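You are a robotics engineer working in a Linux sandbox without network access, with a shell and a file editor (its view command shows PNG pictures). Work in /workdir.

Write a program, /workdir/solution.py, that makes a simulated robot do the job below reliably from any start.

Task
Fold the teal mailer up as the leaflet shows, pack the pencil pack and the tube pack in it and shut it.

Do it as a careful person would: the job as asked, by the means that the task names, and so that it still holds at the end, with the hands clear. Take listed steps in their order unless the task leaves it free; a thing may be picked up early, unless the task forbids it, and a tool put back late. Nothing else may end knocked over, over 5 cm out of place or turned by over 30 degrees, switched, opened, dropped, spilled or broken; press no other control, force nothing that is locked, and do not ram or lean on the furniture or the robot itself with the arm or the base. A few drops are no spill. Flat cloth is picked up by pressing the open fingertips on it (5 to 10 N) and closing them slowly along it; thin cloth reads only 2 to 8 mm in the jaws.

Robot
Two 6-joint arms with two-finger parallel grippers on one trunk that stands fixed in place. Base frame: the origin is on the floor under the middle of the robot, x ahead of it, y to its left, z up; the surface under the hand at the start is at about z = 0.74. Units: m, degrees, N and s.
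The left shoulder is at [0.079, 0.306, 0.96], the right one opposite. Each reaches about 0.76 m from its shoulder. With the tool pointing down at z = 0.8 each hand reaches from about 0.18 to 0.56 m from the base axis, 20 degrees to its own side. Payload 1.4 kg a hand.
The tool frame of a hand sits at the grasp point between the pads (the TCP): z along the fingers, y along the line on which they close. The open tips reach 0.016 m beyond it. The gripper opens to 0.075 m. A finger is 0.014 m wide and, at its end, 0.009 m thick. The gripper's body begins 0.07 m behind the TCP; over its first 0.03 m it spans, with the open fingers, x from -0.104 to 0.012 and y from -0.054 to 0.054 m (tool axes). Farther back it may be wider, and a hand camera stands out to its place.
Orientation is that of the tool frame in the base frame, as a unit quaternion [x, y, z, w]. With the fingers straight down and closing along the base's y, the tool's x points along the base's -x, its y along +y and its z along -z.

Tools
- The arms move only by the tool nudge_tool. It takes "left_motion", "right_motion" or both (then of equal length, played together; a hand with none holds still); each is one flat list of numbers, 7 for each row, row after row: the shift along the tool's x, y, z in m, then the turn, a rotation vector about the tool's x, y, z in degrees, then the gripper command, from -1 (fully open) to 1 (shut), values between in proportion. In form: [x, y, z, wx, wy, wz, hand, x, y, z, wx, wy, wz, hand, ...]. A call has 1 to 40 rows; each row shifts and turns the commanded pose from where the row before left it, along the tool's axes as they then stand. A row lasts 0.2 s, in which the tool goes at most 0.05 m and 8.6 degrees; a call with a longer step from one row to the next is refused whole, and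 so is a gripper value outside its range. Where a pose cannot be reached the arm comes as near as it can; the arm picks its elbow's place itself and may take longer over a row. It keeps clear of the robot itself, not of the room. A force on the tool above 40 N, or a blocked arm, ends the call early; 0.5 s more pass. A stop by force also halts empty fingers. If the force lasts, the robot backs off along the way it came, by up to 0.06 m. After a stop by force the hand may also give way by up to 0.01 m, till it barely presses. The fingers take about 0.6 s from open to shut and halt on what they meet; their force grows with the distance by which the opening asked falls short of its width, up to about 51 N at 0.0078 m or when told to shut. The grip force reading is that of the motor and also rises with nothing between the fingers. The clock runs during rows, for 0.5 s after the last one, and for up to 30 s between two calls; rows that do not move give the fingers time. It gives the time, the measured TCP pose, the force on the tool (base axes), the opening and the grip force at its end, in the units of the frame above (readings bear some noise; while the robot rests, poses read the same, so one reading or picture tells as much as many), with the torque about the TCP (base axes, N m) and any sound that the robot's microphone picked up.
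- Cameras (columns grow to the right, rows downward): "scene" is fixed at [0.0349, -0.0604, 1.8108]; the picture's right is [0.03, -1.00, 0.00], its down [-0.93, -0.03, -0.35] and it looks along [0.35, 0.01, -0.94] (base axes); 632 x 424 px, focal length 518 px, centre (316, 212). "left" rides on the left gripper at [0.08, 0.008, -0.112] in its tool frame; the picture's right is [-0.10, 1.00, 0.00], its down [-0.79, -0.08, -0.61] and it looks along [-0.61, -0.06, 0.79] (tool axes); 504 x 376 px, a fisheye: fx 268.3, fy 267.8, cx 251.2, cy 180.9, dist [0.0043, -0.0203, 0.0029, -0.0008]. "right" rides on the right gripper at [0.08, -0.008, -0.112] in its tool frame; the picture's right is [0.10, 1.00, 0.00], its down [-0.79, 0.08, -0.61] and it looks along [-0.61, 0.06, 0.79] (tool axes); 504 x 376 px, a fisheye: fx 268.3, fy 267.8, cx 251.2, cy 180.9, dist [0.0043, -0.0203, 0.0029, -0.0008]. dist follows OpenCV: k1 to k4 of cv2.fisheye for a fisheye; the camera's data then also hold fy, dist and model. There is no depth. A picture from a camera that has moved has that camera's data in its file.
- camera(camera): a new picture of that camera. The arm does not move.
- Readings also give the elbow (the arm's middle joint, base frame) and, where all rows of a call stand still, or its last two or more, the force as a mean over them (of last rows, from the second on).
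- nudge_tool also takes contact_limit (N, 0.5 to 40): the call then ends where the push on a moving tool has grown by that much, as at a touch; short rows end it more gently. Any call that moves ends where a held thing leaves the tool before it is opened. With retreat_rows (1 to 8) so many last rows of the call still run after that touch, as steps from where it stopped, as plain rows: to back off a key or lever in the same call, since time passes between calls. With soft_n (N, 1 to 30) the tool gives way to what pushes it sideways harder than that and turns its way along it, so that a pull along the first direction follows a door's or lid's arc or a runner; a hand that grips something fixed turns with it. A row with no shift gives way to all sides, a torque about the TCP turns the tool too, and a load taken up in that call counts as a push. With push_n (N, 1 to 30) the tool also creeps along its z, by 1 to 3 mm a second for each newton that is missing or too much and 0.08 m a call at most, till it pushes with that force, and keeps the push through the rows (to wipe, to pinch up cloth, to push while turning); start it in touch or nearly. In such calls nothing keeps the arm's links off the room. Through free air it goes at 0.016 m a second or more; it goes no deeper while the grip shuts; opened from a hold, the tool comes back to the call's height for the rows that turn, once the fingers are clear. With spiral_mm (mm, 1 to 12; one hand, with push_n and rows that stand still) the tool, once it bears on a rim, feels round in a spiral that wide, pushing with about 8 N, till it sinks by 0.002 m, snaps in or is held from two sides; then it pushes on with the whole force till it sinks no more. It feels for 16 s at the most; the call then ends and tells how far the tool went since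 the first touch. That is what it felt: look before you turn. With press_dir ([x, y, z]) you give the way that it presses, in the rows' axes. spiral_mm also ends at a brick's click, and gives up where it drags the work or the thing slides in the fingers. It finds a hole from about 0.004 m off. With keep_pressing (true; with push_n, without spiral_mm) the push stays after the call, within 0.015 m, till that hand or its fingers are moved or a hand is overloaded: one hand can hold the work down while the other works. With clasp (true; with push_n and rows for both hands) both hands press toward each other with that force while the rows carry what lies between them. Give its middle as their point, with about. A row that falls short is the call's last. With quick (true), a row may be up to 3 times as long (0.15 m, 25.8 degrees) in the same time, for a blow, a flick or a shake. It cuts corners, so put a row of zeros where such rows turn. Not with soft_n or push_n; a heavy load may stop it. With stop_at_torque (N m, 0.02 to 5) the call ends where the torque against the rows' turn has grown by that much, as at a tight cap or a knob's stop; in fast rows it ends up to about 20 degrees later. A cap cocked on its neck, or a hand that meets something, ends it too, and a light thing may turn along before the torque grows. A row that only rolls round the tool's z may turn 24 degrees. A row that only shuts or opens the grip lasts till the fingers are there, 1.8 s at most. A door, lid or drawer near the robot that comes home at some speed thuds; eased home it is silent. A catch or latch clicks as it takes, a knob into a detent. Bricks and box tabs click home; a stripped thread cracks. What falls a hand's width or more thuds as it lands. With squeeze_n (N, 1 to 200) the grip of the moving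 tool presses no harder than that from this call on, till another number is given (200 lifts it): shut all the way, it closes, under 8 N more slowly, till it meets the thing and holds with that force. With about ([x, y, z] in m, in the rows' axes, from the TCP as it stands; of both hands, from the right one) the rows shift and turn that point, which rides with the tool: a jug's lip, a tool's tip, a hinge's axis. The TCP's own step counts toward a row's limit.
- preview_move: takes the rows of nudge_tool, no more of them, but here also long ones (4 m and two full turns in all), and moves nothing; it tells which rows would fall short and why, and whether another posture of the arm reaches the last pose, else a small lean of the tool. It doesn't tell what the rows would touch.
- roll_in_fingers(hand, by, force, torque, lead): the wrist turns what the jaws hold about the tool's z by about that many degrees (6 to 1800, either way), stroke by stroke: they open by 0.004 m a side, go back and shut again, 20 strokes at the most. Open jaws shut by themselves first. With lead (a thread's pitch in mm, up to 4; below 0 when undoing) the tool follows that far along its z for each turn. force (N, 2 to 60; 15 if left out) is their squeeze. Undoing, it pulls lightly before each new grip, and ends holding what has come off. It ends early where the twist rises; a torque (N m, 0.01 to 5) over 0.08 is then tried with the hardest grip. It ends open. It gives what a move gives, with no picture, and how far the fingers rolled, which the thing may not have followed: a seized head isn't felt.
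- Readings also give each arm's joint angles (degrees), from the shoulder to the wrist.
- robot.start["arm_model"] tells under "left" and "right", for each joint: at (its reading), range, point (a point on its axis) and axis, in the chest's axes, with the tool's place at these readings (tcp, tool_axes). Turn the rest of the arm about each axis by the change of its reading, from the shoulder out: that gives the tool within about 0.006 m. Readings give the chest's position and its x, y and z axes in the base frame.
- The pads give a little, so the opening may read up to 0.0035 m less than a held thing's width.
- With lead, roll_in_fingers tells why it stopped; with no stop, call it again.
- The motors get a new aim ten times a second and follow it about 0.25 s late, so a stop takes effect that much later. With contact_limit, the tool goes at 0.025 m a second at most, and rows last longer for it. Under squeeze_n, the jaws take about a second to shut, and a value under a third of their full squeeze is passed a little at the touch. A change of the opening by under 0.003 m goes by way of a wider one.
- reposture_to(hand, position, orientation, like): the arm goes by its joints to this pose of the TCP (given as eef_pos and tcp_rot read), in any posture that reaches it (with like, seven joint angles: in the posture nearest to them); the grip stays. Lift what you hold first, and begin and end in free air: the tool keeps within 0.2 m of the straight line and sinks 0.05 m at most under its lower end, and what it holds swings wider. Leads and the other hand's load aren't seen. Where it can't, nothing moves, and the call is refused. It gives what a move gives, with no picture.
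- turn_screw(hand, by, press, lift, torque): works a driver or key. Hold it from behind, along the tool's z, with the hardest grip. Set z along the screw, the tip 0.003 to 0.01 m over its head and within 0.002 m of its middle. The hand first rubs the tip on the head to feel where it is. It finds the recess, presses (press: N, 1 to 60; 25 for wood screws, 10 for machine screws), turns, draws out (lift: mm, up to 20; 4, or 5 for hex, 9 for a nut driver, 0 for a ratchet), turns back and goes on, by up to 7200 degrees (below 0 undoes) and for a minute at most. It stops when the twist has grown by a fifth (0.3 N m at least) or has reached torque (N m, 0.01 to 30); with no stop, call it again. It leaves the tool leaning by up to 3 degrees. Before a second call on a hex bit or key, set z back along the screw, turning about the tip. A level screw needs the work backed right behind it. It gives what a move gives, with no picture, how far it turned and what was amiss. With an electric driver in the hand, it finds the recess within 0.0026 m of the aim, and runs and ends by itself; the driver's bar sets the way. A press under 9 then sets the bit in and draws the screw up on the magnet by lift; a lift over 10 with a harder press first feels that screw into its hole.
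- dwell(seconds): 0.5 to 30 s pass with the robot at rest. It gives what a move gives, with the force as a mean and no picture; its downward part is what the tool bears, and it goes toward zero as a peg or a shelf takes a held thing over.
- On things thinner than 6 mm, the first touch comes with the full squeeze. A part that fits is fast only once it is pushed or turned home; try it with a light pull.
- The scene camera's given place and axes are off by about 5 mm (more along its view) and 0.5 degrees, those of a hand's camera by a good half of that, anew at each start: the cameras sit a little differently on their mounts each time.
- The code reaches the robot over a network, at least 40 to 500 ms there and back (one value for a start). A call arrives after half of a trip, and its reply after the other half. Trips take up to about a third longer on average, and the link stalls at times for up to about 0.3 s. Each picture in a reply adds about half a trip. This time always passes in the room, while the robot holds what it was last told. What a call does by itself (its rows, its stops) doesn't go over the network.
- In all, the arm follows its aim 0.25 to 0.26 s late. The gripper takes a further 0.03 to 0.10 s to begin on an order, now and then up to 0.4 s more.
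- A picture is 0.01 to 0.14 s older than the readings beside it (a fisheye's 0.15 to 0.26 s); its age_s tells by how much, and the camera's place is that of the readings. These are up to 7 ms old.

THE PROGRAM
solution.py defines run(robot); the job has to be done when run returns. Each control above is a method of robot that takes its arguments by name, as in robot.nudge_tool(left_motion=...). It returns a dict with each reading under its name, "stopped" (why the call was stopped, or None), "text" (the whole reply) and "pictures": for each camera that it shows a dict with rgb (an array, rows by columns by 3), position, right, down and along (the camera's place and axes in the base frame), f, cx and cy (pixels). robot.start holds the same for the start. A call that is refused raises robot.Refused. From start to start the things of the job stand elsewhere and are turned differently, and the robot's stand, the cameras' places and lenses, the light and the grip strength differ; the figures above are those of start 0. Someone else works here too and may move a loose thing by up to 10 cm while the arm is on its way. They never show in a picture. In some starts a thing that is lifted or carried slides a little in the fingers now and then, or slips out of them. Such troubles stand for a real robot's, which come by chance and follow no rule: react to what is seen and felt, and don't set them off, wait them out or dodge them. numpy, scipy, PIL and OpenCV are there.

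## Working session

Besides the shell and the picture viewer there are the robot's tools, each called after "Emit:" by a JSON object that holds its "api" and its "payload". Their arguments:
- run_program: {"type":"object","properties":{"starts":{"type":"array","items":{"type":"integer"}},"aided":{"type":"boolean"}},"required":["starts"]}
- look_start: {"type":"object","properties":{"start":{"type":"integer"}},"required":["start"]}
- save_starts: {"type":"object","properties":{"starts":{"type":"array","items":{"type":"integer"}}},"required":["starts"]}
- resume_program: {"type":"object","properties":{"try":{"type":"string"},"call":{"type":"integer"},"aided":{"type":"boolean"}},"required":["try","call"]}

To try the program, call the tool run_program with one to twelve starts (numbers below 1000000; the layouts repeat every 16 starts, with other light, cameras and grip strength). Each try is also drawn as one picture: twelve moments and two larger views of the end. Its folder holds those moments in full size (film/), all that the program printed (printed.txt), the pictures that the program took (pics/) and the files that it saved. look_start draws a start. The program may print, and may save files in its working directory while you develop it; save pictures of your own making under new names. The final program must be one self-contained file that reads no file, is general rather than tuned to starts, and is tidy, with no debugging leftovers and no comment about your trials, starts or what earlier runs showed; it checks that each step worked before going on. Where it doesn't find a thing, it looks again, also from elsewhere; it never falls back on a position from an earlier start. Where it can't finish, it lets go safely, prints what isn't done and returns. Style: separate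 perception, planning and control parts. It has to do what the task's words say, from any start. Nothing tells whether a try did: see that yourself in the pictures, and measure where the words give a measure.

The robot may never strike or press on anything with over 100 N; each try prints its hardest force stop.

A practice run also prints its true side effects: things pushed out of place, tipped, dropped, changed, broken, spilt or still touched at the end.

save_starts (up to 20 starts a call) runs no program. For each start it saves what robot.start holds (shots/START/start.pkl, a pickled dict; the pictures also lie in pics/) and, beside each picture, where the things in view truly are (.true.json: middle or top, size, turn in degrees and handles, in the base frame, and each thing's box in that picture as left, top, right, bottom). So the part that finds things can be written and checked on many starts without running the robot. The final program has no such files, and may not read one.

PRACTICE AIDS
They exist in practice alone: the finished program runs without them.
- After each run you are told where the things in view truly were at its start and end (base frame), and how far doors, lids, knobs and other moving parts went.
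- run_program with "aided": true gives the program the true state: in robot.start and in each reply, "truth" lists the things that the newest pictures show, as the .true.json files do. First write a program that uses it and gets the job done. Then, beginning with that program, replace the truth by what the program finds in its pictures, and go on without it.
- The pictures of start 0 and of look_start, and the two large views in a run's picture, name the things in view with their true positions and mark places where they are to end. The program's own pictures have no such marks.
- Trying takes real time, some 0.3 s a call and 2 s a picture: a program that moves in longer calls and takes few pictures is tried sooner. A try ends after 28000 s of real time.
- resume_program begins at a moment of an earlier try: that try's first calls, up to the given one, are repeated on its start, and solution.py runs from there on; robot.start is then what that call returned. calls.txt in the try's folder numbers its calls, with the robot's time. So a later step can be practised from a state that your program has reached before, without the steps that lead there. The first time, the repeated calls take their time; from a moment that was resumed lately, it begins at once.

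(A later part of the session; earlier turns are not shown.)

```bash
cd /workdir; cat dev/harness.py dev/mk.sh dev/show.sh dev/build.py; cat src/b2_planning.py; ls runs | tail -30
```

```text
"""dev harness: logs truth against belief, saves views and states"""
import os
for v in ('OMP_NUM_THREADS','OPENBLAS_NUM_THREADS'): os.environ[v]='1'
import sys,pickle,copyreg,time,traceback,inspect,os
sys.path.insert(0,'/workdir/dev')
import program as pg
from program import *
from PIL import Image
cv2.setNumThreads(1)
NAMES={'front wall':'front','back wall':'back','lid':'lid','tuck flap':'tuck'}
for a,t in (('right','+'),('left','-')):
    NAMES.update({f'{a} front ear':'front ear'+t,f'{a} back ear':'back ear'+t,f'{a} lid wing':'wing'+t,f'{a} outer wall':'outer'+t,f'{a} wall top':'top'+t,f'{a} inner wall':'inner'+t})
SHORT=lambda k:k.replace('front ear','fe').replace('back ear','be').replace('outer','out').replace('inner','in')
def get_pack(n): return next(p for p in PACKS if p.name==n)
copyreg.pickle(Pack,lambda p:(get_pack,(p.name,)))
f0=lambda v:'['+' '.join('%.0f'%x for x in v)+']'
def overlay(s,x,o=None,match=None,scale=1.25,text=''):
    if o is None: o,_=s.outline(x); match=np.ones(len(o.pixels))
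    im=s.picture.rgb.copy(); edge=cv2.Canny(s.clear.astype(np.uint8)*255,50,100)>0; im[edge]=(90,90,255)
    im=cv2.resize(im,None,fx=scale,fy=scale,interpolation=cv2.INTER_CUBIC)
    for p,m,c in zip(o.pixels,match,o.crease):
        cv2.circle(im,tuple(int(round(a)) for a in (p+.5)*scale-.5),1,((255,255,0) if not c else (255,255,255)) if m>.4 else (255,0,0),-1)
    cv2.putText(im,text,(4,14),0,.5,(255,255,0)); return im
def sheet(ims,cols,out):
    h=max(i.shape[0] for i in ims); w=max(i.shape[1] for i in ims); S=np.zeros((h*((len(ims)+cols-1)//cols),w*cols,3),np.uint8)
    for k,i in enumerate(ims): S[k//cols*h:k//cols*h+i.shape[0],k%cols*w:k%cols*w+i.shape[1]]=i
    Image.fromarray(S).save(out)
class Stop(BaseException): pass
SKIP={'need','_call','move_together','call','_take','go','view','look','learn','attempt','run','<lambda>','<listcomp>','<genexpr>','hooked'}
def where():
    f=sys._getframe(1); out=[]
    while f:
        if f.f_code.co_filename.endswith(('program.py','solution.py')) and f.f_code.co_name not in SKIP and f.f_code.co_qualname!='Rig.move': out.append((f.f_code.co_name,f.f_lineno-f.f_code.co_firstlineno))
        f=f.f_back
    return '<'.join('%s:%d'%o if k==0 else o[0] for k,o in enumerate(out[:2]))
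class Spy:
    def __init__(s,r):
        s.r=r; s.start=r.start; s.n=0; s.ang={}; s.shown={}; s.M=None; s.tilt=0; s.things={}; s.last=r.start; s.Refused=r.Refused; s.rig=None
        s.file=open('log.txt','w',buffering=1); s.note(r.start); s.pics={}; s.pending=None; s.wall={}
    def say(s,*a): print(*a,file=s.file)
    def note(s,res):
        s.fresh=set()
        for t in res.get('truth',[]):
            n=t['name'].replace('teal mailer ',''); s.things[n]=t
            if n in NAMES: s.ang[NAMES[n]]=t['now']; s.fresh.add(NAMES[n])
            if n=='teal mailer': s.M=table_pose(*t['centre'][:2],t['yaw']); s.tilt=t['tilt']
        if 'left_eef_pos' in res: s.last=res
    def packs(s):
        out=''
        for p in PACKS:
            t=s.things.get(p.name)
            if t and s.M is not None:
                c=np.array(t['centre']); l=apply(inverse(s.M),c)
                out+=' %s%s'%(p.name[:3],f0([*l*1e3,wrap(t['yaw']-yaw_of(s.M),180),t.get('tilt',0)])+'in' if np.hypot(*l[:2])<.09 else f0([*c*1e3,t['yaw'],t.get('tilt',0)]))
        return out
    def state(s,full=False):
        if s.M is None: return ''
        ang=' '.join('%s=%.0f%s'%(SHORT(k),v,'' if k in s.fresh else '*') for k,v in sorted(s.ang.items()) if (abs(v)>1.5 if full else abs(v-s.shown.get(k,0))>1.5))
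        s.shown.update({k:v for k,v in s.ang.items() if abs(v-s.shown.get(k,0))>1.5})
        pk=s.packs(); new=full or pk!=s.shown.get('pk'); s.shown['pk']=pk
        return f0([*s.M[:2,3]*1e3,yaw_of(s.M)])+('' if not s.tilt else 'tilt%d'%s.tilt)+' '+ang+(pk if new else '')
    def __getattr__(s,k):
        def call(**kw):
            w0=time.time()
            try: res=getattr(s.r,k)(**kw)
            except s.r.Refused as e: s.n+=1; s.say(s.n,where(),'REFUSED',e); raise
            s.n+=1; s.note(res); s.wall[k]=s.wall.get(k,0)+time.time()-w0
            extra={a:b for a,b in res.items() if b and not a.startswith(('left_','right_','chest','left joints','right joints')) and a not in('taken','time','text','pictures','truth') and not a.startswith(('stops so','head pan'))}
            if k=='camera': s.pics[kw['camera']]=(s.n,res['pictures'][kw['camera']])
            else: s.pending=(s.n,where(),[h for h in HANDS if h+'_motion' in kw],extra)
            return {a:b for a,b in res.items() if a!='truth'}
        return call
def hook(cls,name):
    def deco(fn):
        orig=getattr(cls,name)
        def hooked(*a,**k): return fn(orig,*a,**k)
        setattr(cls,name,hooked)
    return deco
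def install(cfg,spy):
    @hook(Rig,'_take')
    def _(orig,rig,reply):
        want={h:a.way for h,a in rig.arms.items()}
        try: return orig(rig,reply)
        finally:
            n,w,hands,extra=spy.pending; M=rig.M; out=[]
            for h,a in rig.arms.items():
                if h in hands or np.linalg.norm(want[h].force)>3:
                    p=want[h].point; now=apply(inverse(M)@a.pose,p); wish=apply(inverse(M)@want[h].T,p)
                    out.append('|%s%s e%s r%s F%s w%.1f g%.0f'%(h[0].upper(),f0(now*1e3),f0((now-wish)*1e3),f0(np.degrees(M[:3,:3].T@log_rot(a.pose[:3,:3]@want[h].T[:3,:3].T))),f0(M[:3,:3].T@a.force),a.width*1e3,reply[h+'_gripper_force']))
            spy.say(n,w,'t%.0f/%.0f'%(reply['time'],time.time()-cfg['t0']),spy.state(),*out,extra or '')
    @hook(Rig,'view')
    def _(orig,rig,camera):
        v=orig(rig,camera); v.n,data=spy.pics[camera]; v.camera=camera
        os.makedirs('views',exist_ok=True)
        pickle.dump(dict(data=data,arms=v.arms,hand=v.hand,mount=v.mount,belief=rig.belief,room=rig.room,ang=dict(spy.ang),fresh=spy.fresh,M=spy.M,tilt=spy.tilt,things=dict(spy.things),where=where()),open('views/%03d.pkl'%v.n,'wb'))
        return v
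    orig_track=pg.track
    def track(belief,view,*a):
        t0=time.process_time(); fit=orig_track(belief,view,*a); dt=time.process_time()-t0
        b=copy.deepcopy(belief); b.x,b.P=fit.x,fit.P; err=''
        if spy.M is not None:
            D=inverse(spy.M)@b.place()
            err='dM'+f0([*D[:2,3]*1e3,yaw_of(D)])+' '+' '.join('%s %.0f/%.0f'%(SHORT(k),b.angle(k),v) for k,v in sorted(spy.ang.items()) if abs(b.angle(k)-v)>4 and (k in spy.fresh))
        spy.say('  ',view.n,'LOOK',view.camera,where(),'good' if fit.good else 'sound' if fit.sound else 'BAD','n%.0f s%.2f a%.2f'%(fit.support,fit.share,fit.agreement),'loc'+f0(fit.x[40:43]*1e3),err,fit.amiss or '','%.1fs'%dt)
        Image.fromarray(overlay(fit.sighting,fit.x,fit.outline,fit.match,1.25 if view.hand else 1,'%d %s'%(view.n,where()))).save('views/%03d.jpg'%view.n,quality=88)
        return fit
    pg.track=track
    @hook(Rig,'choose')
    def _(orig,rig,hand,*g):
        merits=[]; f=Sighting.fit
        def fit(s,r): x=f(s,r); merits.append(x); return x
        Sighting.fit=fit
        try: k=orig(rig,hand,*g); return k
        finally:
            Sighting.fit=f; best=max(merits,key=lambda x:x.merit); D=inverse(spy.M)@rig.M
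            spy.say('  ',spy.n,'CHOOSE',hand,where(),[round(x.merit) for x in merits],'n%.0f s%.2f a%.2f'%(best.support,best.share,best.agreement),'dM'+f0([*D[:2,3]*1e3,yaw_of(D)]))
            Image.fromarray(overlay(best.sighting,best.x,best.outline,best.match,1.25,'%d %s'%(spy.n,where()))).save('views/%03d.jpg'%spy.n,quality=88)
    orig_find=pg.find_pack
    def find_pack(sighting,pack,*a,**k):
        t0=time.process_time(); P,q=orig_find(sighting,pack,*a,**k); t=spy.things.get(pack.name)
        spy.say('  ',spy.n,'PACK',pack.name,sighting.hand,where(),'q%.2f'%q,f0([*P[:3,3]*1e3,yaw_of(P)]),'err'+f0([*(P[:2,3]-t['centre'][:2])*1e3,wrap(yaw_of(P)-t['yaw'],180)]) if t else '','%.1fs'%(time.process_time()-t0))
        return P,q
    pg.find_pack=find_pack
    @hook(Room,'chart')
    def _(orig,room,s): orig(room,s); spy.say('   ROOM edge %.3f foot %.3f'%(room.edge,room.foot),room.leaflet[:2,1].round(2))
    @hook(Porter,'plan')
    def _(orig,porter,M,goals):
        t0=time.process_time(); hop,goal=orig(porter,M,goals); d=lambda h:h and (h.name,h.hand,h.sense,h.along,h.pitch)
        spy.say('   HOP pinch',d(hop.pinch),'hold',d(hop.handle),hop.standing,hop.angle,'to',f0([*hop.path[-1][:2,3]*1e3,yaw_of(hop.path[-1])]),'goal',f0([*goal[:2,3]*1e3,yaw_of(goal)]),'margin %.0f'%hop.margin,'%.1fs'%(time.process_time()-t0))
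        return hop,goal
    @hook(Setback,'__init__')
    def _(orig,e,*a):
        orig(e,*a); e.where=where()
    @hook(Job,'attempt')
    def _(orig,job,name,step):
        save(job,spy,'step%d.pkl'%job.done); line='STEP %d %s call %d t%.0f wall %.0f'%(job.done,name,spy.n,spy.last['time'],time.time()-cfg['t0'])
        spy.say(line,spy.state(True)); cfg['trail'].append('%d@%d'%(job.done,spy.n))
        if job.done>=cfg.get('until',99): raise Stop()
        def watched():
            try: return step()
            except Exception as e:
                if not isinstance(e,Setback): e.where=traceback.format_exc()[-700:]
                spy.say('SETBACK',e.where,e); print('call',spy.n,e.where,spy.state(True)); cfg['setbacks']=cfg.get('setbacks',0)-1
                if cfg['setbacks']<0: print('SETBACK',e); raise Stop()
                raise
        return orig(job,name,watched)
    for cls,names in ((Flaps,'pinch tip_up clamp hop crease_front crease_back'),(Sides,'hold_front hold_wall pin turn_ears stand_back_wall roll_wall press_ridge'),(Packs,'take'),(Lid,'stand turn_wing lower press_down square')):
        for name in names.split():
            def wrapper(orig,obj,*a,name=name,**k):
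                save(cfg['job'],spy,'s%03d_%s.pkl'%(spy.n,name),[x for x in a if not callable(x)]); return orig(obj,*a,**k)
            if hasattr(cls,name): hook(cls,name)(wrapper)
def save(job,spy,name,args=()):
    robot,job.rig.robot=job.rig.robot,None
    pickle.dump(dict(job=job,n=spy.n,ang=spy.ang,M=spy.M,things=spy.things,args=args),open(name,'wb')); job.rig.robot=robot
def run(robot,**cfg):
    spy=Spy(robot); spy.say(time.ctime()); cfg['t0']=time.time(); cfg['trail']=[]; install(cfg,spy)
    try:
        if cfg.get('resume'):
            d=pickle.load(open('/workdir/runs/'+cfg['resume'],'rb')); job=d['job']; job.rig.robot=spy; spy.n=d['n']
            spy.ang={**d['ang'],**spy.ang}; spy.things={**d['things'],**spy.things}; spy.M=d['M'] if spy.M is None else spy.M
            if 'left_eef_pos' in robot.start:
                for a in job.rig.arms.values(): a.take(robot.start)
            else: spy.last=dict(time=0)
        else: job=Job(spy)
        cfg['job']=job; job.spy_args=d.get('args') if cfg.get('resume') else None
        cfg.get('main',Job.run)(job)
    except Stop: pass
    except Exception:
        tb=traceback.format_exc(); spy.say(tb); print(tb[-900:])
    spy.say('END',spy.state(True)); print('END',' '.join(cfg['trail']),'n',spy.n,'t%.0f wall%.0f'%(spy.last['time'],time.time()-cfg['t0']),spy.state(True))
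    spy.say('wall',{k:round(v) for k,v in spy.wall.items()},'cpu %.0f'%time.process_time(),'rss',__import__('resource').getrusage(0).ru_maxrss//1000)
#!/bin/bash
# usage: mk.sh "until=2, setbacks=0"
cd /workdir; python dev/build.py
cat > solution.py <<E2
import sys; sys.path.insert(0,'/workdir/dev')
import harness
def run(robot): harness.run(robot, $1)
E2
cd dev; python -c "import harness"
#!/bin/bash
# show.sh RUN FROM TO
cut -c1-230 /workdir/runs/$1/log.txt | sed -n "/^ *${2:-1} /,/^ *${3:-9999} /p" | sed 's/ r\[-\?[01] -\?[01] -\?[01]\]//g; s/ e\[-\?[012] -\?[012] -\?[012]\]//g; s/ F\[-\?[012] -\?[012] -\?[012]\]//g; s/<[a-z_]* t/ t/; s/ g0\b//g; s/ loc\[-\?[012] -\?[012] -\?[012]\]//'
import re,sys
parts=['a_geometry','b_perception','b1_finding','b2_planning','b3_strokes','b4_plans','c_control','d_skills','e_job']
out=''
for p in parts:
    t=re.sub(r'^from \w+ import \*\n','',open(f'/workdir/src/{p}.py').read(),flags=re.M).strip('\n')
    out+=t+'\n\n\n'
out=out.rstrip('\n')+'\n'
for f in sys.argv[1:] or ['/workdir/dev/program.py']: open(f,'w').write(out)
print(len(out.splitlines()),'lines')
from b1_finding import *
# ======================================================================================
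# Planning
# ======================================================================================

OPEN = 0.075
FINGER = 8 * MM
STIFFNESS = np.array([80, 80, 80, 10, 10, 10.0])
STICTION = np.radians([0.28, 0.88, 0.53, 0.52, 0.42, 0.45])
SAG = np.radians([0, 0, -0.22, 0.08, -0.05, 0])


class Setback(Exception):
    """A step did not go as planned."""


class Slip(Setback):
    """A held thing left the jaws."""


class Way:
    """A true tool pose, the jaws' opening, and the force and torque to exert at a point of the tool."""

    def __init__(self, T, opening=None, force=(0, 0, 0), point=(0, 0, TIP), torque=(0, 0, 0)):
        self.T, self.opening = T, opening
        self.force, self.point, self.torque = (np.array(v, float) for v in (force, point, torque))

    def toward(self, other, t):
        def mix(a, b):
            return a * (1 - t) + b * t

        point = mix(self.point, other.point)
        R = between(self.T, other.T, t)[:3, :3]
        p = mix(apply(self.T, point), apply(other.T, point)) - R @ point
        return Way(pose(p, R), mix(self.opening, other.opening), mix(self.force, other.force), point,
                   mix(self.torque, other.torque))

    def wrench(self):
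        return np.concatenate([self.force, np.cross(self.T[:3, :3] @ self.point, self.force) + self.torque])


BALLS = np.array([[0, 0, 9], [92, 0, -123], [-50, 0, -90], [-44, 0, -166], [0, 55, -35], [0, -55, -35]]) * MM


def trunk_gap(T):
    """How far a hand keeps from the robot's own trunk and shoulders."""
    P = apply(T, BALLS)
    gaps = np.hypot(np.maximum(P[:, 0] - 0.153, 0), np.maximum(P[:, 2] - 0.86, 0)) - [0.025, 0.025, 0.07, 0.08, 0.025, 0.025]
    return min(gaps.min(), (np.hypot(P[:2, 0] - 0.06, abs(P[:2, 1]) - 0.3) - [0.13, 0.08]).min())


def hand_gap(A, B):
    """How far two hands keep from each other."""
    radii = np.array([0.025, 0.025, 0.07, 0.07])
    return (np.linalg.norm(apply(A, BALLS[:4])[:, None] - apply(B, BALLS[:4]), axis=2) - radii[:, None] - radii).min()


def give(kinematics, q, wrench):
    """How far the soft joints must be led on to exert a wrench, but no farther than the arm takes for being blocked."""
    J = kinematics.jacobian(q)
    lead = J.T @ wrench / STIFFNESS
    shift, angle = np.linalg.norm((J @ lead).reshape(2, 3), axis=1)
    return lead / max(1, shift / 0.11, np.degrees(angle) / 21)


def comfort(hand, way, M=np.eye(4)):
    """The least margin of a way given in the frame M, in degrees to a joint's limit or millimetres to the trunk."""
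    kinematics, T = KINEMATICS[hand], M @ way.T
    q = kinematics.solve(T)
    margin = -90.0 if q is None else min(kinematics.slack(q), trunk_gap(T) / MM)
    if margin > 0 and np.linalg.norm(way.force) > 4:
        q = q + give(kinematics, q, (way.wrench().reshape(2, 3) @ M[:3, :3].T).ravel())
        margin = min(margin, kinematics.slack(q + [0, 0, 0.2, 0, 0, 0]), trunk_gap(kinematics.forward(q)) / MM)
    return margin


def least_comfort(hand, ways, M=np.eye(4)):
    least = np.inf
    for way in ways:
        least = min(least, comfort(hand, way, M))
        if least < 0:
            break
    return least


def cuboid(xs, ys, zs):
    return np.array([[x, y, z] for x in xs for y in ys for z in zs]) * MM


FINGER_SOLIDS = [cuboid((-7, 7), (0, 8), (-12, 16)), gripper_solids(0)[0] - [0, 0, 3 * MM]]
HAND_SOLIDS = [cuboid((-104, 12), (-54, 54), (-70, -100)), cuboid((-85, 0), (-40, 40), (-100, -200)),
               cuboid((0, 85), (-10, 10), (-105, -122)), cuboid((72, 114), (-24, 24), (-98, -145))]
FINGER_FACES, HAND_FACES = ([ConvexHull(solid).equations for solid in solids] for solids in (FINGER_SOLIDS, HAND_SOLIDS))


def thing_gap(T, opening, points):
    """How far a hand keeps from these points."""
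    local = (points - T[:3, 3]) @ T[:3, :3]
    local = np.vstack([local[np.linalg.norm(local + [0, 0, 0.08], axis=1) < 0.22], [0, 0, 0.1]])
    folded = np.column_stack([local[:, 0], abs(local[:, 1]) - opening / 2, local[:, 2]])
    return min((X @ faces[:, :3].T + faces[:, 3]).max(1).min()
               for X, solids in ((folded, FINGER_FACES), (local, HAND_FACES)) for faces in solids)


def room_gap(T, opening, points):
    """How far a hand keeps from the table and from these points."""
    finger = np.vstack(FINGER_SOLIDS) + [0, opening / 2, 0]
    corners = np.vstack(HAND_SOLIDS + [finger, finger * [1, -1, 1]])
    return min(thing_gap(T, opening, points), apply(T, corners)[:, 2].min() - TABLE)


def raised(hand, T, lift):
    """A reachable pose this much above T, leaning toward the shoulder as far as it must."""
    p = T[:3, 3] + UP * lift
    home = unit((KINEMATICS[hand].shoulder - p) * [1, 1, 0])
    tilt = np.cross(T[:3, 2], -UP)
    upright = exp_rot(unit(tilt) * np.arccos(np.clip(-T[2, 2], -1, 1))) @ T[:3, :3]
    easy = pose(p, turn(np.cross(UP, home), 35) @ upright)
    options = [between(pose(p, T[:3, :3]), easy, t) for t in np.linspace(0, 1, 7)]
    return next((S for S in options if comfort(hand, Way(S)) > 8), None)


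def drawn_in(hand, T, lift):
    """T raised, and drawn toward the shoulder or away from it as far as the arm needs."""
    home = unit((KINEMATICS[hand].shoulder - T[:3, 3]) * [1, 1, 0])
    options = [shifted(T, UP * lift + home * inward) for inward in (0, 0.02, -0.02, 0.04)]
    return max(options, key=lambda S: min(comfort(hand, Way(S)), 15))


def line(A, B):
    count = steps(A, B, 0.025, 8)
    return [between(A, B, (k + 1) / count) for k in range(count)]


def swing(hand, A, B):
    """Poses from A to B that turn each joint evenly and do not dip."""
    kinematics = KINEMATICS[hand]
    a, b = kinematics.solve(A), kinematics.solve(B)
    count = max(steps(A, B, 0.04, 8), int(np.degrees(abs(b - a).max()) / 8) + 1)
    poses = []
    for t in np.arange(1, count + 1) / count:
        T = kinematics.forward(a + (b - a) * t)
        high = shifted(T, UP * max(A[2, 3] * (1 - t) + B[2, 3] * t - T[2, 3], 0))
        poses.append(high if kinematics.margin(high) > 3 else T)
    return poses


def route(hand, start, goal, points, other):
    """Ways through free air from start to goal, clear of the points and of the other hand's pose."""
    if KINEMATICS[hand].margin(goal.T) < 0:
        raise Setback(f"the {hand} hand cannot reach {np.round(goal.T[:3, 3], 3)}")

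    def gap(T, opening):
        return min(room_gap(T, opening, points), hand_gap(T, other) + 0.02, trunk_gap(T) + 0.02)

    opening = max(start.opening, goal.opening)
    ends = [(way.T[:3, 3], gap(way.T, way.opening)) for way in (start, goal)]
    best = (-np.inf, None)
    for height in np.arange(0.74, 1.07, 0.04):
        A, B = (raised(hand, way.T, max(height - way.T[2, 3], 0)) if height > way.T[2, 3] else way.T for way in (start, goal))
        if A is None or B is None:
            continue
        ways = [Way(T, start.opening) for T in line(start.T, A)] + [Way(T, opening) for T in swing(hand, A, B)]
        ways += [Way(T, goal.opening) for T in line(B, goal.T)]
        slack = min(min(gap(way.T, way.opening) - min(0.03, *(g + 0.3 * np.linalg.norm(way.T[:3, 3] - p) for p, g in ends)),
                        KINEMATICS[hand].margin(way.T)) for way in ways)
        if slack > best[0]:
            best = (slack, ways)
        if slack > -2 * MM:
            break
    if best[0] < -0.03:
        raise Setback(f"the {hand} hand finds no free way to {np.round(goal.T[:3, 3], 3)}")
    return best[1][:-1] + [goal]
078_start12
078_start14
078_start15
078_start7
078_start9
079_start15
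080_start15
081_start0
081_start10
081_start13
081_start14
081_start2
081_start3
081_start4
081_start5
081_start6
081_start8
082_start32
082_start33
082_start34
082_start36
082_start37
082_start39
082_start40
082_start41
082_start43
082_start44
082_start45
082_start47
083_start37
```

```bash
cd /workdir; for r in runs/082_*; do echo $r; grep -E "roll_wall:(19|2[0-9])|press_ridge" $r/log.txt | grep -E "top|click" | cut -c1-150 | sed 's/|.*g\([0-9]*\)/ g\1/' ; done | head -120
```

```text
runs/082_start32
192 roll_wall:19<side_wall t546/1321 [380 -4 -91] in-=99 top-=81  g8 |R[52 -60 8] e[2 2 -1] r[0 -1 -1] F
194 roll_wall:22<side_wall t549/1325 [380 -4 -91] in-=97 top-=84  g13 |R[52 -60 8] e[2 2 -1] r[0 -1 
238 roll_wall:19<side_wall t672/1564 [371 13 -88] in+=100 top+=80  g5 {'heard': 'click'}
240 roll_wall:22<side_wall t676/1567 [370 13 -87]tilt1 in+=87 top+=94  g15 
runs/082_start33
159 roll_wall:19<side_wall t441/1131 [385 1 -90] be-=90 fe-=90 in-=101 top-=80  g11 |R[56 -58 6] e[1 0 
161 roll_wall:22<side_wall t444/1135 [385 1 -90] in-=90 top-=91  g6 |R[56 -58 6] e[1 0 -3] r[-0 -1 -
205 roll_wall:19<side_wall t571/1399 [379 5 -88] in+=98 top+=82  g6 {'heard': 'click'}
207 roll_wall:22<side_wall t574/1402 [377 4 -88] in+=86 top+=94  g7 
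runs/082_start34
171 roll_wall:19<side_wall t460/1083 [374 8 -90] in+=106 top+=75  g55 |R[84 -7 26] e[-1 3 7] r[0 0 
178 press_ridge:5<side_wall t479/1120 [374 8 -90] in+=98 top+=81  g56 |R[82 -3 60] e[1 -3 -2] r[-1 -
215 roll_wall:19<side_wall t580/1298 [367 -8 -92] in-=103 top-=77  g25 
217 roll_wall:22<side_wall t583/1302 [366 -8 -92] in-=100 top-=80  g26 {'heard': 'click'}
runs/082_start36
177 roll_wall:19<side_wall t489/1151 [371 1 -89] in+=103 top+=77  g56 |R[82 -9 22] e[-2 1 3] r[1 0 
184 press_ridge:5<side_wall t507/1202 [371 1 -89] in+=99 top+=80  g56 |R[81 -4 61] e[0 -4 -1] r[-1 0 
221 roll_wall:19<side_wall t602/1378 [370 -17 -91] in-=98 top-=83  g48 {'heard': 'click'}
runs/082_start37
158 roll_wall:19<side_wall t411/1033 [368 -4 -91] in-=111 top-=69  g50 |R[60 -55 8] e[1 1 -1] r[0 -0 -0
159 roll_wall:21<side_wall t412/1035 [368 -4 -91] in-=110 top-=71  g37 |R[60 -55 8] e[0 1 -1] r[0 -0 -0
216 roll_wall:19<side_wall t552/1345 [367 8 -89]tilt1 fe+=89 in+=100 top+=81  g10 {'heard': 'click'}
218 roll_wall:22<side_wall t556/1349 [366 7 -89] in+=92 top+=88  g12 
runs/082_start39
152 roll_wall:19<side_wall t447/1122 [373 -1 -90] in-=100 top-=81  g10 |R[51 -59 8] e[-0 1 -1] r[-0 -0 
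154 roll_wall:22<side_wall t451/1126 [373 -1 -90] in-=87 top-=93  g12 |R[51 -59 8] e[-0 1 -1] r[-0 -
205 press_ridge:5<side_wall t603/1425 [364 6 -87] in+=98 top+=81  g45 {'heard': 'click'}
runs/082_start40
183 roll_wall:19<side_wall t537/1203 [381 -7 -91] in-=104 top-=76  g40 |R[59 -57 7] e[2 1 -2] r[0 -0 -0
189 press_ridge:3<side_wall t555/1243 [381 -7 -91] top-=79  g44 |R[56 -57 7] e[2 1 -2] r[0 -0 -0] F[0 
190 press_ridge:5<side_wall t556/1244 [381 -7 -91] in-=98 top-=81  g43 |R[56 -57 7] e[1 2 -2] r[0 -0
227 roll_wall:19<side_wall t666/1446 [380 8 -89]tilt1 in+=99 top+=81  g36 {'heard': 'click'}
236 press_ridge:5<side_wall t687/1470 [380 8 -89] in+=95 top+=84  g44 
runs/082_start41
173 roll_wall:19<side_wall t497/1164 [380 1 -91] top-=81  g21 |R[57 -55 7] e[1 1 -2] r[0 -1 -1] F[2 -1 1
175 roll_wall:22<side_wall t500/1168 [380 1 -91] top-=83  g20 |R[57 -55 7] e[1 1 -2] r[0 -1 -1] F[1
219 roll_wall:19<side_wall t630/1443 [374 14 -89] in+=106 top+=74  g7 
221 roll_wall:22<side_wall t633/1447 [372 13 -88] in+=92 top+=88  g14 {'heard': 'click'}
runs/082_start43
149 roll_wall:19<side_wall t388/983 [386 -1 -91] in-=100 top-=80  g10 |R[63 -55 7] e[2 3 -2] r[0 -1 -0]
151 roll_wall:22<side_wall t391/987 [386 -1 -91] in-=93 top-=87  g11 |R[63 -55 7] e[2 3 -2] r[0 -1 -0
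195 roll_wall:19<side_wall t515/1251 [382 9 -89] in+=100 top+=80  g8 {'heard': 'click'}
197 roll_wall:22<side_wall t518/1254 [381 10 -89] in+=86 lid=-44 top+=95  g8 
runs/082_start44
140 roll_wall:19<side_wall t408/1098 [383 0 -90] in-=98 top-=82  g40 |R[59 -59 9] e[1 -0 -1] r[-0 -1 -
186 roll_wall:19<side_wall t524/1311 [373 9 -88] in+=99 top+=81  g30 {'heard': 'click'}
runs/082_start45
251 roll_wall:19<side_wall t639/1296 [378 1 -90] be-=90 in-=99 top-=81  g12 |R[58 -58 6] e[0 2 -2] r[
253 roll_wall:22<side_wall t642/1300 [378 1 -90] in-=87 top-=94  g14 |R[58 -58 6] e[0 2 -2] r[0 -1 -1
297 roll_wall:19<side_wall t772/1558 [370 10 -88] in+=100 top+=81  g10 {'heard': 'click'}
299 roll_wall:22<side_wall t776/1561 [369 11 -88] in+=86 top+=95  g11 
runs/082_start47
203 roll_wall:19<side_wall t494/1192 [386 -1 -90] in-=101 top-=80  g33 |R[54 -59 7] e[1 1 -1] r[-0 -1 -
249 roll_wall:19<side_wall t615/1429 [379 16 -88] in+=101 top+=80  g11 {'heard': 'click'}
251 roll_wall:22<side_wall t618/1432 [379 15 -88]tilt1 in+=86 top+=95  g13 
```

```bash
cd /workdir; grep -n "tip_up" runs/082_start34/log.txt | cut -c1-260 | head -60; grep -n -B3 -A3 "SETBACK" runs/082_start32/log.txt | cut -c1-330 | head -50
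```

```text
41:29 tip_up:4<pinch t95/249 [414 -2 68]  |R[-58 -34 10] e[2 -1 0] r[0 -0 0] F[-2 2 0] w74.8 g0 
42:30 tip_up:6<pinch t96/251 [414 -2 68]  |R[-59 -33 4] e[1 -1 1] r[-0 -0 -0] F[1 0 3] w74.4 g0 
43:31 tip_up:8<pinch t98/253 [414 -2 68]  |R[-60 -35 -0] e[-0 -2 -1] r[-2 1 -0] F[-4 8 22] w74.4 g0 
44:32 tip_up:18<pinch t100/258 [416 -3 68]  |R[-60 -36 0] e[0 -3 -1] r[-2 1 -0] F[0 2 22] w67.4 g6 
45:33 tip_up:19<pinch t103/266 [416 -3 68] front=8 |R[-60 -32 -1] e[0 2 -3] r[1 -0 0] F[1 -6 23] w66.1 g9 
46:34 tip_up:20<pinch t107/276 [417 -3 68] front=4 |R[-57 -25 -8] e[3 5 -8] r[2 -1 0] F[-1 -6 18] w44.5 g0 
47:35 tip_up:23<pinch t109/279 [417 -3 68]  |R[-56 -45 9] e[4 -13 10] r[-3 -1 -1] F[-2 -4 13] w74.3 g0 
48:36 tip_up:24<pinch t111/282 [414 -3 67]  |R[-61 -31 69] e[-1 1 -0] r[-0 -0 -0] F[-2 2 0] w75.2 g0 
51:39 tip_up:4<pinch t118/307 [414 -3 67]  |R[-60 -33 9] e[0 -0 -1] r[0 -0 -0] F[-1 1 -0] w75.2 g0 
52:40 tip_up:6<pinch t120/309 [414 -3 67]  |R[-59 -33 4] e[1 -1 1] r[0 -0 -0] F[1 -0 4] w75.1 g0 
53:41 tip_up:8<pinch t121/311 [414 -3 67]  |R[-60 -34 -0] e[-0 -1 -1] r[-1 1 -0] F[-1 6 22] w74.1 g0 
54:42 tip_up:18<pinch t124/315 [417 -4 67]  |R[-60 -36 -1] e[0 -3 -2] r[-1 1 -0] F[1 3 23] w65.5 g10 
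55:43 tip_up:19<pinch t125/318 [417 -4 67] front=11 |R[-59 -33 -1] e[1 5 -2] r[1 -1 0] F[0 -5 24] w64.8 g7 
56:44 tip_up:20<pinch t129/326 [416 -4 67] front=54 |R[-57 -31 -3] e[3 1 -3] r[1 -1 1] F[1 -5 16] w58.2 g7 
57:45 tip_up:23<pinch t130/330 [407 2 66] front=24 |R[-54 -40 5] e[6 -7 5] r[-2 -1 -0] F[-0 -3 10] w73.8 g0 
58:46 tip_up:24<pinch t133/334 [406 1 66]  |R[-62 -33 69] e[-2 -0 -0] r[-0 -0 -0] F[-3 3 -1] w74.6 g0 
61:49 tip_up:4<pinch t140/346 [406 1 66]  |R[-61 -33 8] e[-1 -1 -2] r[0 0 0] F[4 -3 -0] w74.6 g0 
62:50 tip_up:6<pinch t141/349 [406 1 66]  |R[-60 -32 3] e[-0 1 0] r[-0 0 -0] F[-3 2 2] w74.6 g0 
63:51 tip_up:8<pinch t143/351 [406 1 66]  |R[-62 -34 -2] e[-2 -2 -3] r[-2 1 -0] F[-1 1 25] w74.4 g0 
64:52 tip_up:18<pinch t145/356 [409 -1 66]  |R[-62 -34 -1] e[-2 -2 -2] r[-1 1 -0] F[0 1 22] w59.2 g8 
65:53 tip_up:19<pinch t147/360 [409 0 66] front=33 |R[-60 -35 -2] e[-0 2 -3] r[1 -0 0] F[0 -5 22] w57.0 g10 
66:54 tip_up:20<pinch t151/367 [409 0 66] front=77 |R[-60 -32 -5] e[0 2 -5] r[1 -0 0] F[2 -5 18] w47.0 g8 
67:55 tip_up:23<pinch t153/371 [408 1 66] front=37 |R[-58 -45 7] e[2 -11 6] r[-2 -1 -1] F[-1 -3 13] w74.3 g0 
68:56 tip_up:24<pinch t155/376 [406 1 66]  |R[-61 -34 70] e[-1 0 0] r[-0 0 -0] F[-3 2 1] w74.9 g0 
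94:81 tip_up:4<pinch t222/519 [384 38 0]  |L[-35 182 11] e[-0 -1 1] r[-0 0 -0] F[-2 0 0] w74.8 g0 
95:82 tip_up:6<pinch t224/520 [384 38 0]  |L[-35 184 3] e[-0 0 -0] r[-0 0 -0] F[0 -1 4] w74.7 g0 
96:83 tip_up:8<pinch t225/523 [384 38 0]  |L[-36 186 -1] e[-1 2 -2] r[2 0 -1] F[1 -5 24] w74.0 g0 
97:84 tip_up:18<pinch t226/525 [384 39 0]  |L[-40 185 3] e[-5 1 2] r[1 1 -1] F[0 0 0] w68.6 g0 {'stopped': 'stopped in row 3 (left hand): the force on the tool passed its limit at 40 N (the readings are from after the stop); the commanded pose is now the measu
98:85 tip_up:23<pinch t228/527 [384 39 0]  |L[-34 186 1] e[1 2 -4] r[1 -0 -0] F[1 1 -0] w75.1 g0 
99:86 tip_up:24<pinch t230/529 [384 39 0]  |L[-31 186 70] e[4 3 -4] r[1 -1 0] F[-0 -0 -1] w75.1 g0 
104:91 tip_up:4<pinch t238/544 [384 39 0]  |L[-37 184 9] e[-2 1 -1] r[0 0 0] F[-1 -0 1] w75.1 g0 
105:92 tip_up:6<pinch t240/546 [384 39 0]  |L[-36 184 2] e[-1 1 -1] r[0 0 0] F[0 0 3] w75.1 g0 
106:93 tip_up:8<pinch t241/548 [384 39 0]  |L[-37 186 -1] e[-2 2 -2] r[2 0 0] F[-1 -5 22] w74.2 g0 
107:94 tip_up:18<pinch t244/553 [384 43 0]  |L[-37 188 -1] e[-2 5 -2] r[2 0 0] F[-1 -3 23] w66.6 g5 
108:95 tip_up:19<pinch t247/560 [384 42 0] tuck=11 |L[-37 185 -2] e[-2 -2 -2] r[-1 0 -0] F[-1 6 25] w66.0 g8 
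109:96 tip_up:20<pinch t251/569 [384 42 0] tuck=69 |L[-38 179 -7] e[-3 -4 -8] r[-1 0 1] F[-2 5 19] w53.7 g6 
110:97 tip_up:23<pinch t253/572 [386 31 0] tuck=32 |L[-38 191 6] e[-3 10 6] r[2 2 -0] F[-0 5 10] w73.9 g0 
111:98 tip_up:24<pinch t256/576 [386 30 0]  |L[-36 182 68] e[-1 1 0] r[0 -0 0] F[0 -1 -0] w74.9 g0 
35-23 tip_up:19<pinch t80/353 [345 -155 -101] tuck=12 |R[36 188 -5] e[1 -5 -4] r[-1 -0 1] F[-1 5 14] w59.2 g9 
36-24 tip_up:20<pinch t85/366 [338 -154 -102] tuck=6 |R[37 178 -11] e[2 -12 -9] r[-3 -0 1] F[-1 2 9] w36.8 g0 
37-25 tip_up:23<pinch t87/371 [340 -154 -102]  |R[34 206 22] e[-1 21 21] r[5 2 -1] F[-0 0 -1] w74.7 g0 {'stopped': 'stopped in row 5 (right hand): the arm was blocked (hand on something outside); the commanded pose is now the measured one', 'stopped in row 5 (right hand)': 'the arm was blocked (hand on something outside); the co
38:SETBACK tip_up:23<pinch stopped in row 5 (right hand): the arm was blocked (hand on something outside); the commanded pose is now the measured one
39-26 let_go:6<withdraw t90/376 [339 -154 -102]  |R[34 161 95] e[-1 -5 -10] r[-3 -1 1] F[-0 2 -1] w74.7 g0 
40-27 _anchor:6<retire t90/377 [339 -154 -102]  
41-28 retire:5<withdraw t96/386 [339 -154 -102]  |R[238 9 237] e[-0 3 3] r[-2 -1 1] F[-0 1 -1] w74.7 g0 
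--
68-54 tip_up:19<pinch t166/543 [324 -148 -103] tuck=36 |R[38 181 -6] e[3 -7 -6] r[-1 -0 1] F[0 5 17] w58.8 g7 
69-55 tip_up:20<pinch t171/549 [299 -142 -104] tuck=70 |R[38 172 -10] e[3 -13 -9] r[-3 -1 -0] F[0 2 11] w40.4 g10 
70-56 tip_up:23<pinch t173/553 [299 -142 -104] tuck=35 |R[36 198 20] e[1 20 19] r[5 1 -2] F[0 1 0] w74.9 g0 {'stopped': 'stopped in row 5 (right hand): the arm was blocked (hand on something outside); the commanded pose is now the measured one', 'stopped in row 5 (right hand)': 'the arm was blocked (hand on something outside); t
71:SETBACK tip_up:23<pinch stopped in row 5 (right hand): the arm was blocked (hand on something outside); the commanded pose is now the measured one
72-57 let_go:6<withdraw t176/557 [298 -141 -104]  |R[37 153 97] e[0 -6 -8] r[-3 -1 1] F[-0 1 -1] w74.9 g0 
73-58 _anchor:6<retire t176/558 [298 -141 -104]  
74-59 retire:5<withdraw t183/565 [298 -141 -104]  |R[239 38 236] e[-1 5 2] r[-3 -1 1] F[0 -1 0] w74.9 g0 
```

```bash
cd /workdir; grep -n -E "lower|press_down|CHOOSE|SETBACK" runs/082_start37/log.txt | tail -32 | cut -c1-210; grep -n -A32 "^PANELS\|^class Panel" src/a_geometry.py | head -90
```

```text
178:   163 CHOOSE left stands:5<side_wall [56, -73] n110 s0.87 a0.99 dM[-4 11 1]
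185:   170 CHOOSE left stands:5<side_wall [55, -78] n116 s0.92 a0.99 dM[-4 11 1]
192:   177 CHOOSE left stands:5<side_wall [53, -73] n116 s0.91 a0.98 dM[-5 12 1]
237:   221 CHOOSE right stands:5<side_wall [58, -84] n121 s0.85 a0.98 dM[-2 6 1]
244:   228 CHOOSE right stands:5<side_wall [57, -83] n122 s0.85 a0.98 dM[-1 5 1]
287:SETBACK approach:8<hold_front the left hand's camera does not find the mailer
322:302 lower:4<shut t804/1808 [385 22 -97]  pen[-2 -5 11 -1 0]in tub[-3 -6 28 -1 0]in |R[-0 70 228] e[-0 -1 -0] r[-0 0 0] F[-1 4 1] w0.1 g44 
323:303 lower:6<shut t805/1809 [385 22 -97]  |R[-1 71 196] e[-1 -1 3] r[0 0 0] F[-1 3 1] w0.1 g45 
324:304 lower:7<shut t808/1813 [385 22 -98] tuck=101 pen[-2 -6 11 -0 0]in tub[-3 -6 28 -1 0]in |R[2 26 160] e[2 12 9] r[2 0 -1] F[1 0 6] w0.1 g45 
325:305 lower:10<shut t810/1815 [385 20 -94]tilt1 lid=29 tuck=108 pen[-3 -5 12 -1 1]in tub[-4 -6 29 -1 1]in |L[-63 21 106] e[-3 0 -5] r[-0 1 0] F[-3 6 -0] w2.7 g58 |R[4 -15 135] e[4 11 11] r[2 0 -2] F[3 -2 5] w
326:306 lower:10<shut t812/1817 [389 24 -93] in-=104 lid=54 out-=54 top-=17 tuck=118 pen[-3 -6 12 -0 0]in tub[-3 -6 28 -0 0]in |L[-65 5 89] e[-5 4 -3] r[-1 1 1] F[-2 7 3] w2.7 g58 |R[2 -30 101] e[2 16 13] r[3 1
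327:307 lower:10<shut t813/1819 [389 25 -92]tilt2 be-=91 in-=110 lid=58 top-=10 tuck=126 pen[-2 -6 13 -1 2]in tub[-3 -7 30 -1 2]in |L[-66 0 87] e[-6 3 3] r[-3 -1 1] F[-3 5 9] w3.2 g58 |R[-2 -31 91] e[-2 18 17] 
328:308 lower:10<shut t814/1820 [387 24 -94]tilt5 be-=94 fe-=91 lid=61 tuck=127 pen[-2 -7 18 -0 5]in tub[-3 -9 34 -0 5]in |L[-66 -4 88] e[-6 2 11] r[-3 -2 0] F[-3 3 13] w3.4 g58 |R[-5 -36 81] e[-5 16 18] r[4 2 
329:309 lower:15<shut t816/1823 [386 22 -94]tilt6 back=87 be-=96 in-=100 top-=20 tuck=69 pen[-3 -7 19 -0 6]in tub[-4 -9 36 -1 6]in |L[-66 -4 88] e[-6 2 11] r[-2 -2 -0] F[-3 -1 10] w3.2 g58 |R[1 -64 121] e[1 0 1
330:310 lower:17<shut t818/1825 [391 24 -91]tilt3 be-=98 fe-=93 in-=107 lid=66 top-=14 tuck=76 pen[-2 -7 16 -1 3]in tub[-4 -8 33 -1 3]in |R[1 -37 108] e[1 -5 15] r[-0 0 0] F[5 -2 11] w0.1 g44 
331:311 lower:18<shut t821/1828 [398 42 -77] in-=83 lid=62 out-=52 top-=38 tuck=77 pen[-1 -7 11 -1 0]in tub[-2 -7 28 -2 0]in |L[-127 -38 94] e[-2 -1 -0] r[-0 0 0] F[1 1 -1] w12.5 g0 
332:312 press_down:2<lower t823/1830 [400 42 -77] be-=88 fe-=88 in-=65 out-=46 top-=40 wing-=107 pen[-1 -7 11 -0 0]in tub[-2 -8 28 -1 0]in |R[19 -62 47] e[15 -18 -18] r[-4 -3 -0] F[0 -0 1] w0.1 g45 
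333:313 press_down:3<lower t824/1830 [400 42 -77] tuck=80 wing-=103 |R[23 -67 38] e[19 -23 -24] r[-5 -4 -0] F[1 0 2] w0.1 g44 
334:314 press_down:4<lower t826/1832 [401 42 -77] lid=27 tuck=69 pen[-1 -8 11 -0 0]in tub[-2 -8 28 -1 0]in |R[3 -47 131] e[-0 -3 1] r[-0 -0 -0] F[1 -1 -1] w0.1 g44 
337:   317 CHOOSE right is_shut:5<shut [-199, -198, -337, -267] n14 s0.22 a0.45 dM[-20 -28 -25]
338:SETBACK choose:9<is_shut the right hand's camera does not find the mailer
350:SETBACK approach:8<hold_front the left hand's camera does not find the mailer
371:SETBACK approach:8<hold_front the left hand's camera does not find the mailer
383:SETBACK approach:8<hold_front the left hand's camera does not find the mailer
395:SETBACK approach:8<hold_front the left hand's camera does not find the mailer
407:SETBACK approach:8<hold_front the left hand's camera does not find the mailer
180:class Panel:
181-    """A convex piece of the blank. Its outline (mm) begins and ends on its crease."""
182-
183-    def __init__(self, name, parent, outward, outline, creases=()):
184-        self.name, self.parent = name, parent
185-        self.span = np.radians(SPANS.get(name.strip("+-"), (-8, 120)))
186-        self.outline = np.column_stack([np.array(outline) * MM, np.zeros(len(outline))])
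187-        self.hinge = (self.outline[0] + self.outline[-1]) / 2
188-        self.axis = np.cross([*outward, 0.0], UP)
189-        self.middle = self.outline.mean(0)
190-        self.along = unit(np.roll(self.outline, -1, 0) - self.outline)
191-        self.normals = np.cross(self.along, UP)
192-        self.normals *= np.sign(((self.outline - self.middle) * self.normals).sum(1))[:, None]
193-        self.creases = {len(outline) - 1, *creases}
194-
195-    def contains(self, points, margin=0.0):
196-        return (points @ self.normals.T - (self.outline * self.normals).sum(1) < margin).all(-1)
197-
198-
199-def _panels():
200-    def symmetric(half):
201-        return half + [(-u, v) for u, v in reversed(half)]
202-
203-    corner = [(49 + 22 * cosd(a), 238 + 22 * sind(a)) for a in (0, 30, 60, 90)]
204-    panels = [
205-        Panel("floor", None, (1, 0), symmetric([(88, -51.5), (88, 51.5)]), (0, 1, 2)),
206-        Panel("front", "floor", (0, -1), symmetric([(85, -51.5), (85, -109.5)]), (0, 2)),
207-        Panel("back", "floor", (0, 1), symmetric([(85, 51.5), (85, 109.5)]), (0, 1, 2)),
208-        Panel("lid", "back", (0, 1), symmetric([(77, 109.5), (77, 209)]), (0, 1, 2)),
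209-        Panel("tuck", "lid", (0, 1), symmetric([(71, 209)] + corner)),
210-    ]
211-    ear = [(85, 55), (130, 55), (130, 92), (108, 107), (85, 107)]
212-    wing = [(77, 114), (85, 116), (95, 121), (105, 129), (115, 140), (125, 154), (125, 186), (77, 203)]
--
226:PANELS = _panels()
227-INDEX = {panel.name: k for k, panel in enumerate(PANELS)}
228-PARENT = [INDEX.get(panel.parent, -1) for panel in PANELS]
229-
230-
231-def panel_poses(M, angles):
232-    """For each panel, the motion from the flat blank's mid-plane to its place; angles in radians."""
233-    poses = [M @ pose([0, 0, CARD / 2])]
234-    for panel, parent, angle in zip(PANELS[1:], PARENT[1:], angles):
235-        R = exp_rot(panel.axis * angle)
236-        poses.append(poses[parent] @ pose(panel.hinge - R @ panel.hinge, R))
237-    return np.array(poses)
238-
239-
240-def carried_by():
241-    """Which panels (rows) each crease (columns) carries."""
242-    table = np.zeros((len(PANELS), len(PANELS)), bool)
243-    for k in range(1, len(PANELS)):
244-        table[k] = table[PARENT[k]]
245-        table[k, k] = True
246-    return table[:, 1:]
247-
248-
249-CARRIED = carried_by()
250-
251-
252-def _panel_samples(panel, spacing=12 * MM):
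253-    low, high = panel.outline.min(0), panel.outline.max(0)
254-    grid = np.array([[u, v, 0] for u in np.arange(low[0], high[0], 2 * spacing) for v in np.arange(low[1], high[1], 2 * spacing)])
255-    borders = [np.linspace(a, b, int(np.linalg.norm(b - a) / spacing) + 1, endpoint=False)
256-               for a, b in zip(panel.outline, np.roll(panel.outline, -1, 0))]
257-    return np.vstack([grid[panel.contains(grid)]] + borders)
258-
```

```bash
cd /workdir; cat src/b4_plans.py | sed -n 1,60p; cat dev/x1.py | head -40
```

```text
from b3_strokes import *

HOME = np.eye(4)
DEPTH = 18


class Stations:
    """Where the mailer lies for each part of the work; for side 1 the right hand folds the long walls."""

    def __init__(self, room, side):
        def ahead(wish, clearance, support=0.08):
            return min(max(wish, room.edge + support), room.foot - clearance)

        self.side = side
        self.front = table_pose(ahead(0.36, 0.225), -0.10 * side, -90 - 85 * side)
        self.back = table_pose(ahead(0.38, 0.225), -0.03 * side, -90 - 90 * side)
        self.sides = table_pose(ahead(0.375, 0.22, 0.066), 0, -90)
        self.lid = table_pose(ahead(0.395, 0.22), 0.025, -100)


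def apart(A, B):
    """The distance and the turn between two poses on the table."""
    return np.linalg.norm(A[:2, 3] - B[:2, 3]), abs(wrap(yaw_of(A) - yaw_of(B)))


def slide(M, goal, shape, room):
    """Poses along the table from M to the goal that keep a mailer of this shape off the leaflet."""
    distance, degrees = apart(M, goal)
    count, poses = max(int(distance / 0.03), int(degrees / 10)) + 1, []
    for t in np.arange(1, count + 1) / count:
        S = table_pose(*(M[:2, 3] * (1 - t) + goal[:2, 3] * t), yaw_of(M) + t * wrap(yaw_of(goal) - yaw_of(M)))
        beyond = (shape @ S[0, :3] - 0.8 * shape[:, 2]).max() + S[0, 3] - room.foot + 0.012
        poses.append(shifted(S, -EX * max(beyond, 0)))
    return poses


class Hop:
    """One carry of the mailer by a flap, which is first pinched up if it lies flat."""

    def __init__(self, pinch, handle, standing, angle, path, margin):
        self.pinch, self.handle, self.standing, self.angle, self.path, self.margin = pinch, handle, standing, angle, path, margin


class Porter:
    """Plans how the mailer is carried to a goal by its flaps, in one hop or by way of a second hold."""

    PLACES = {"front": (-60, -30, 30, 60), "tuck": (-35, 0, 35), "front ear+": (-8,), "front ear-": (8,),
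              "wing+": (-12,), "wing-": (12,)}
    COST = {"front": 0.0, "tuck": 0.4, "front ear": 0.6, "wing": 1.5}

    def __init__(self, belief, room):
        self.room, self.ways = room, {}
        self.places = self.PLACES if belief.angle("back") < 12 else {"front": (-30, 30)}
        self.angles = {name: belief.angle(name) for name in self.places}
        self.shape = apply(inverse(belief.place()), belief.points())
        self.handles = {name: [Handle(name, hand, sense, along, pitch) for hand in HANDS for sense in (1, -1)
                               for along in self.places[name] for pitch in (-20, 0, 20)] for name in self.angles}

    def margin(self, handle, M, make, *settings):
        key = (handle, make.__name__, settings)
from harness import *
def main(j):
    rig,s=j.rig,j.sides; s.clicks={-1:rig.clicks}; M=rig.M
    rig.move('left',wall_hold(M,-1,30,65),squeeze_n=200); rig.move('left',wall_hold(M,-1,30,3),shift=.015)
    rig.arms['left'].grip=50
    rig.move('left',wall_hold(M,-1,14,3))
    rig.move('left',wall_hold(M,-1,0,3),hold=5,squeeze_n=7)
    s.seat(M,-1); rig.let_go('left')
```

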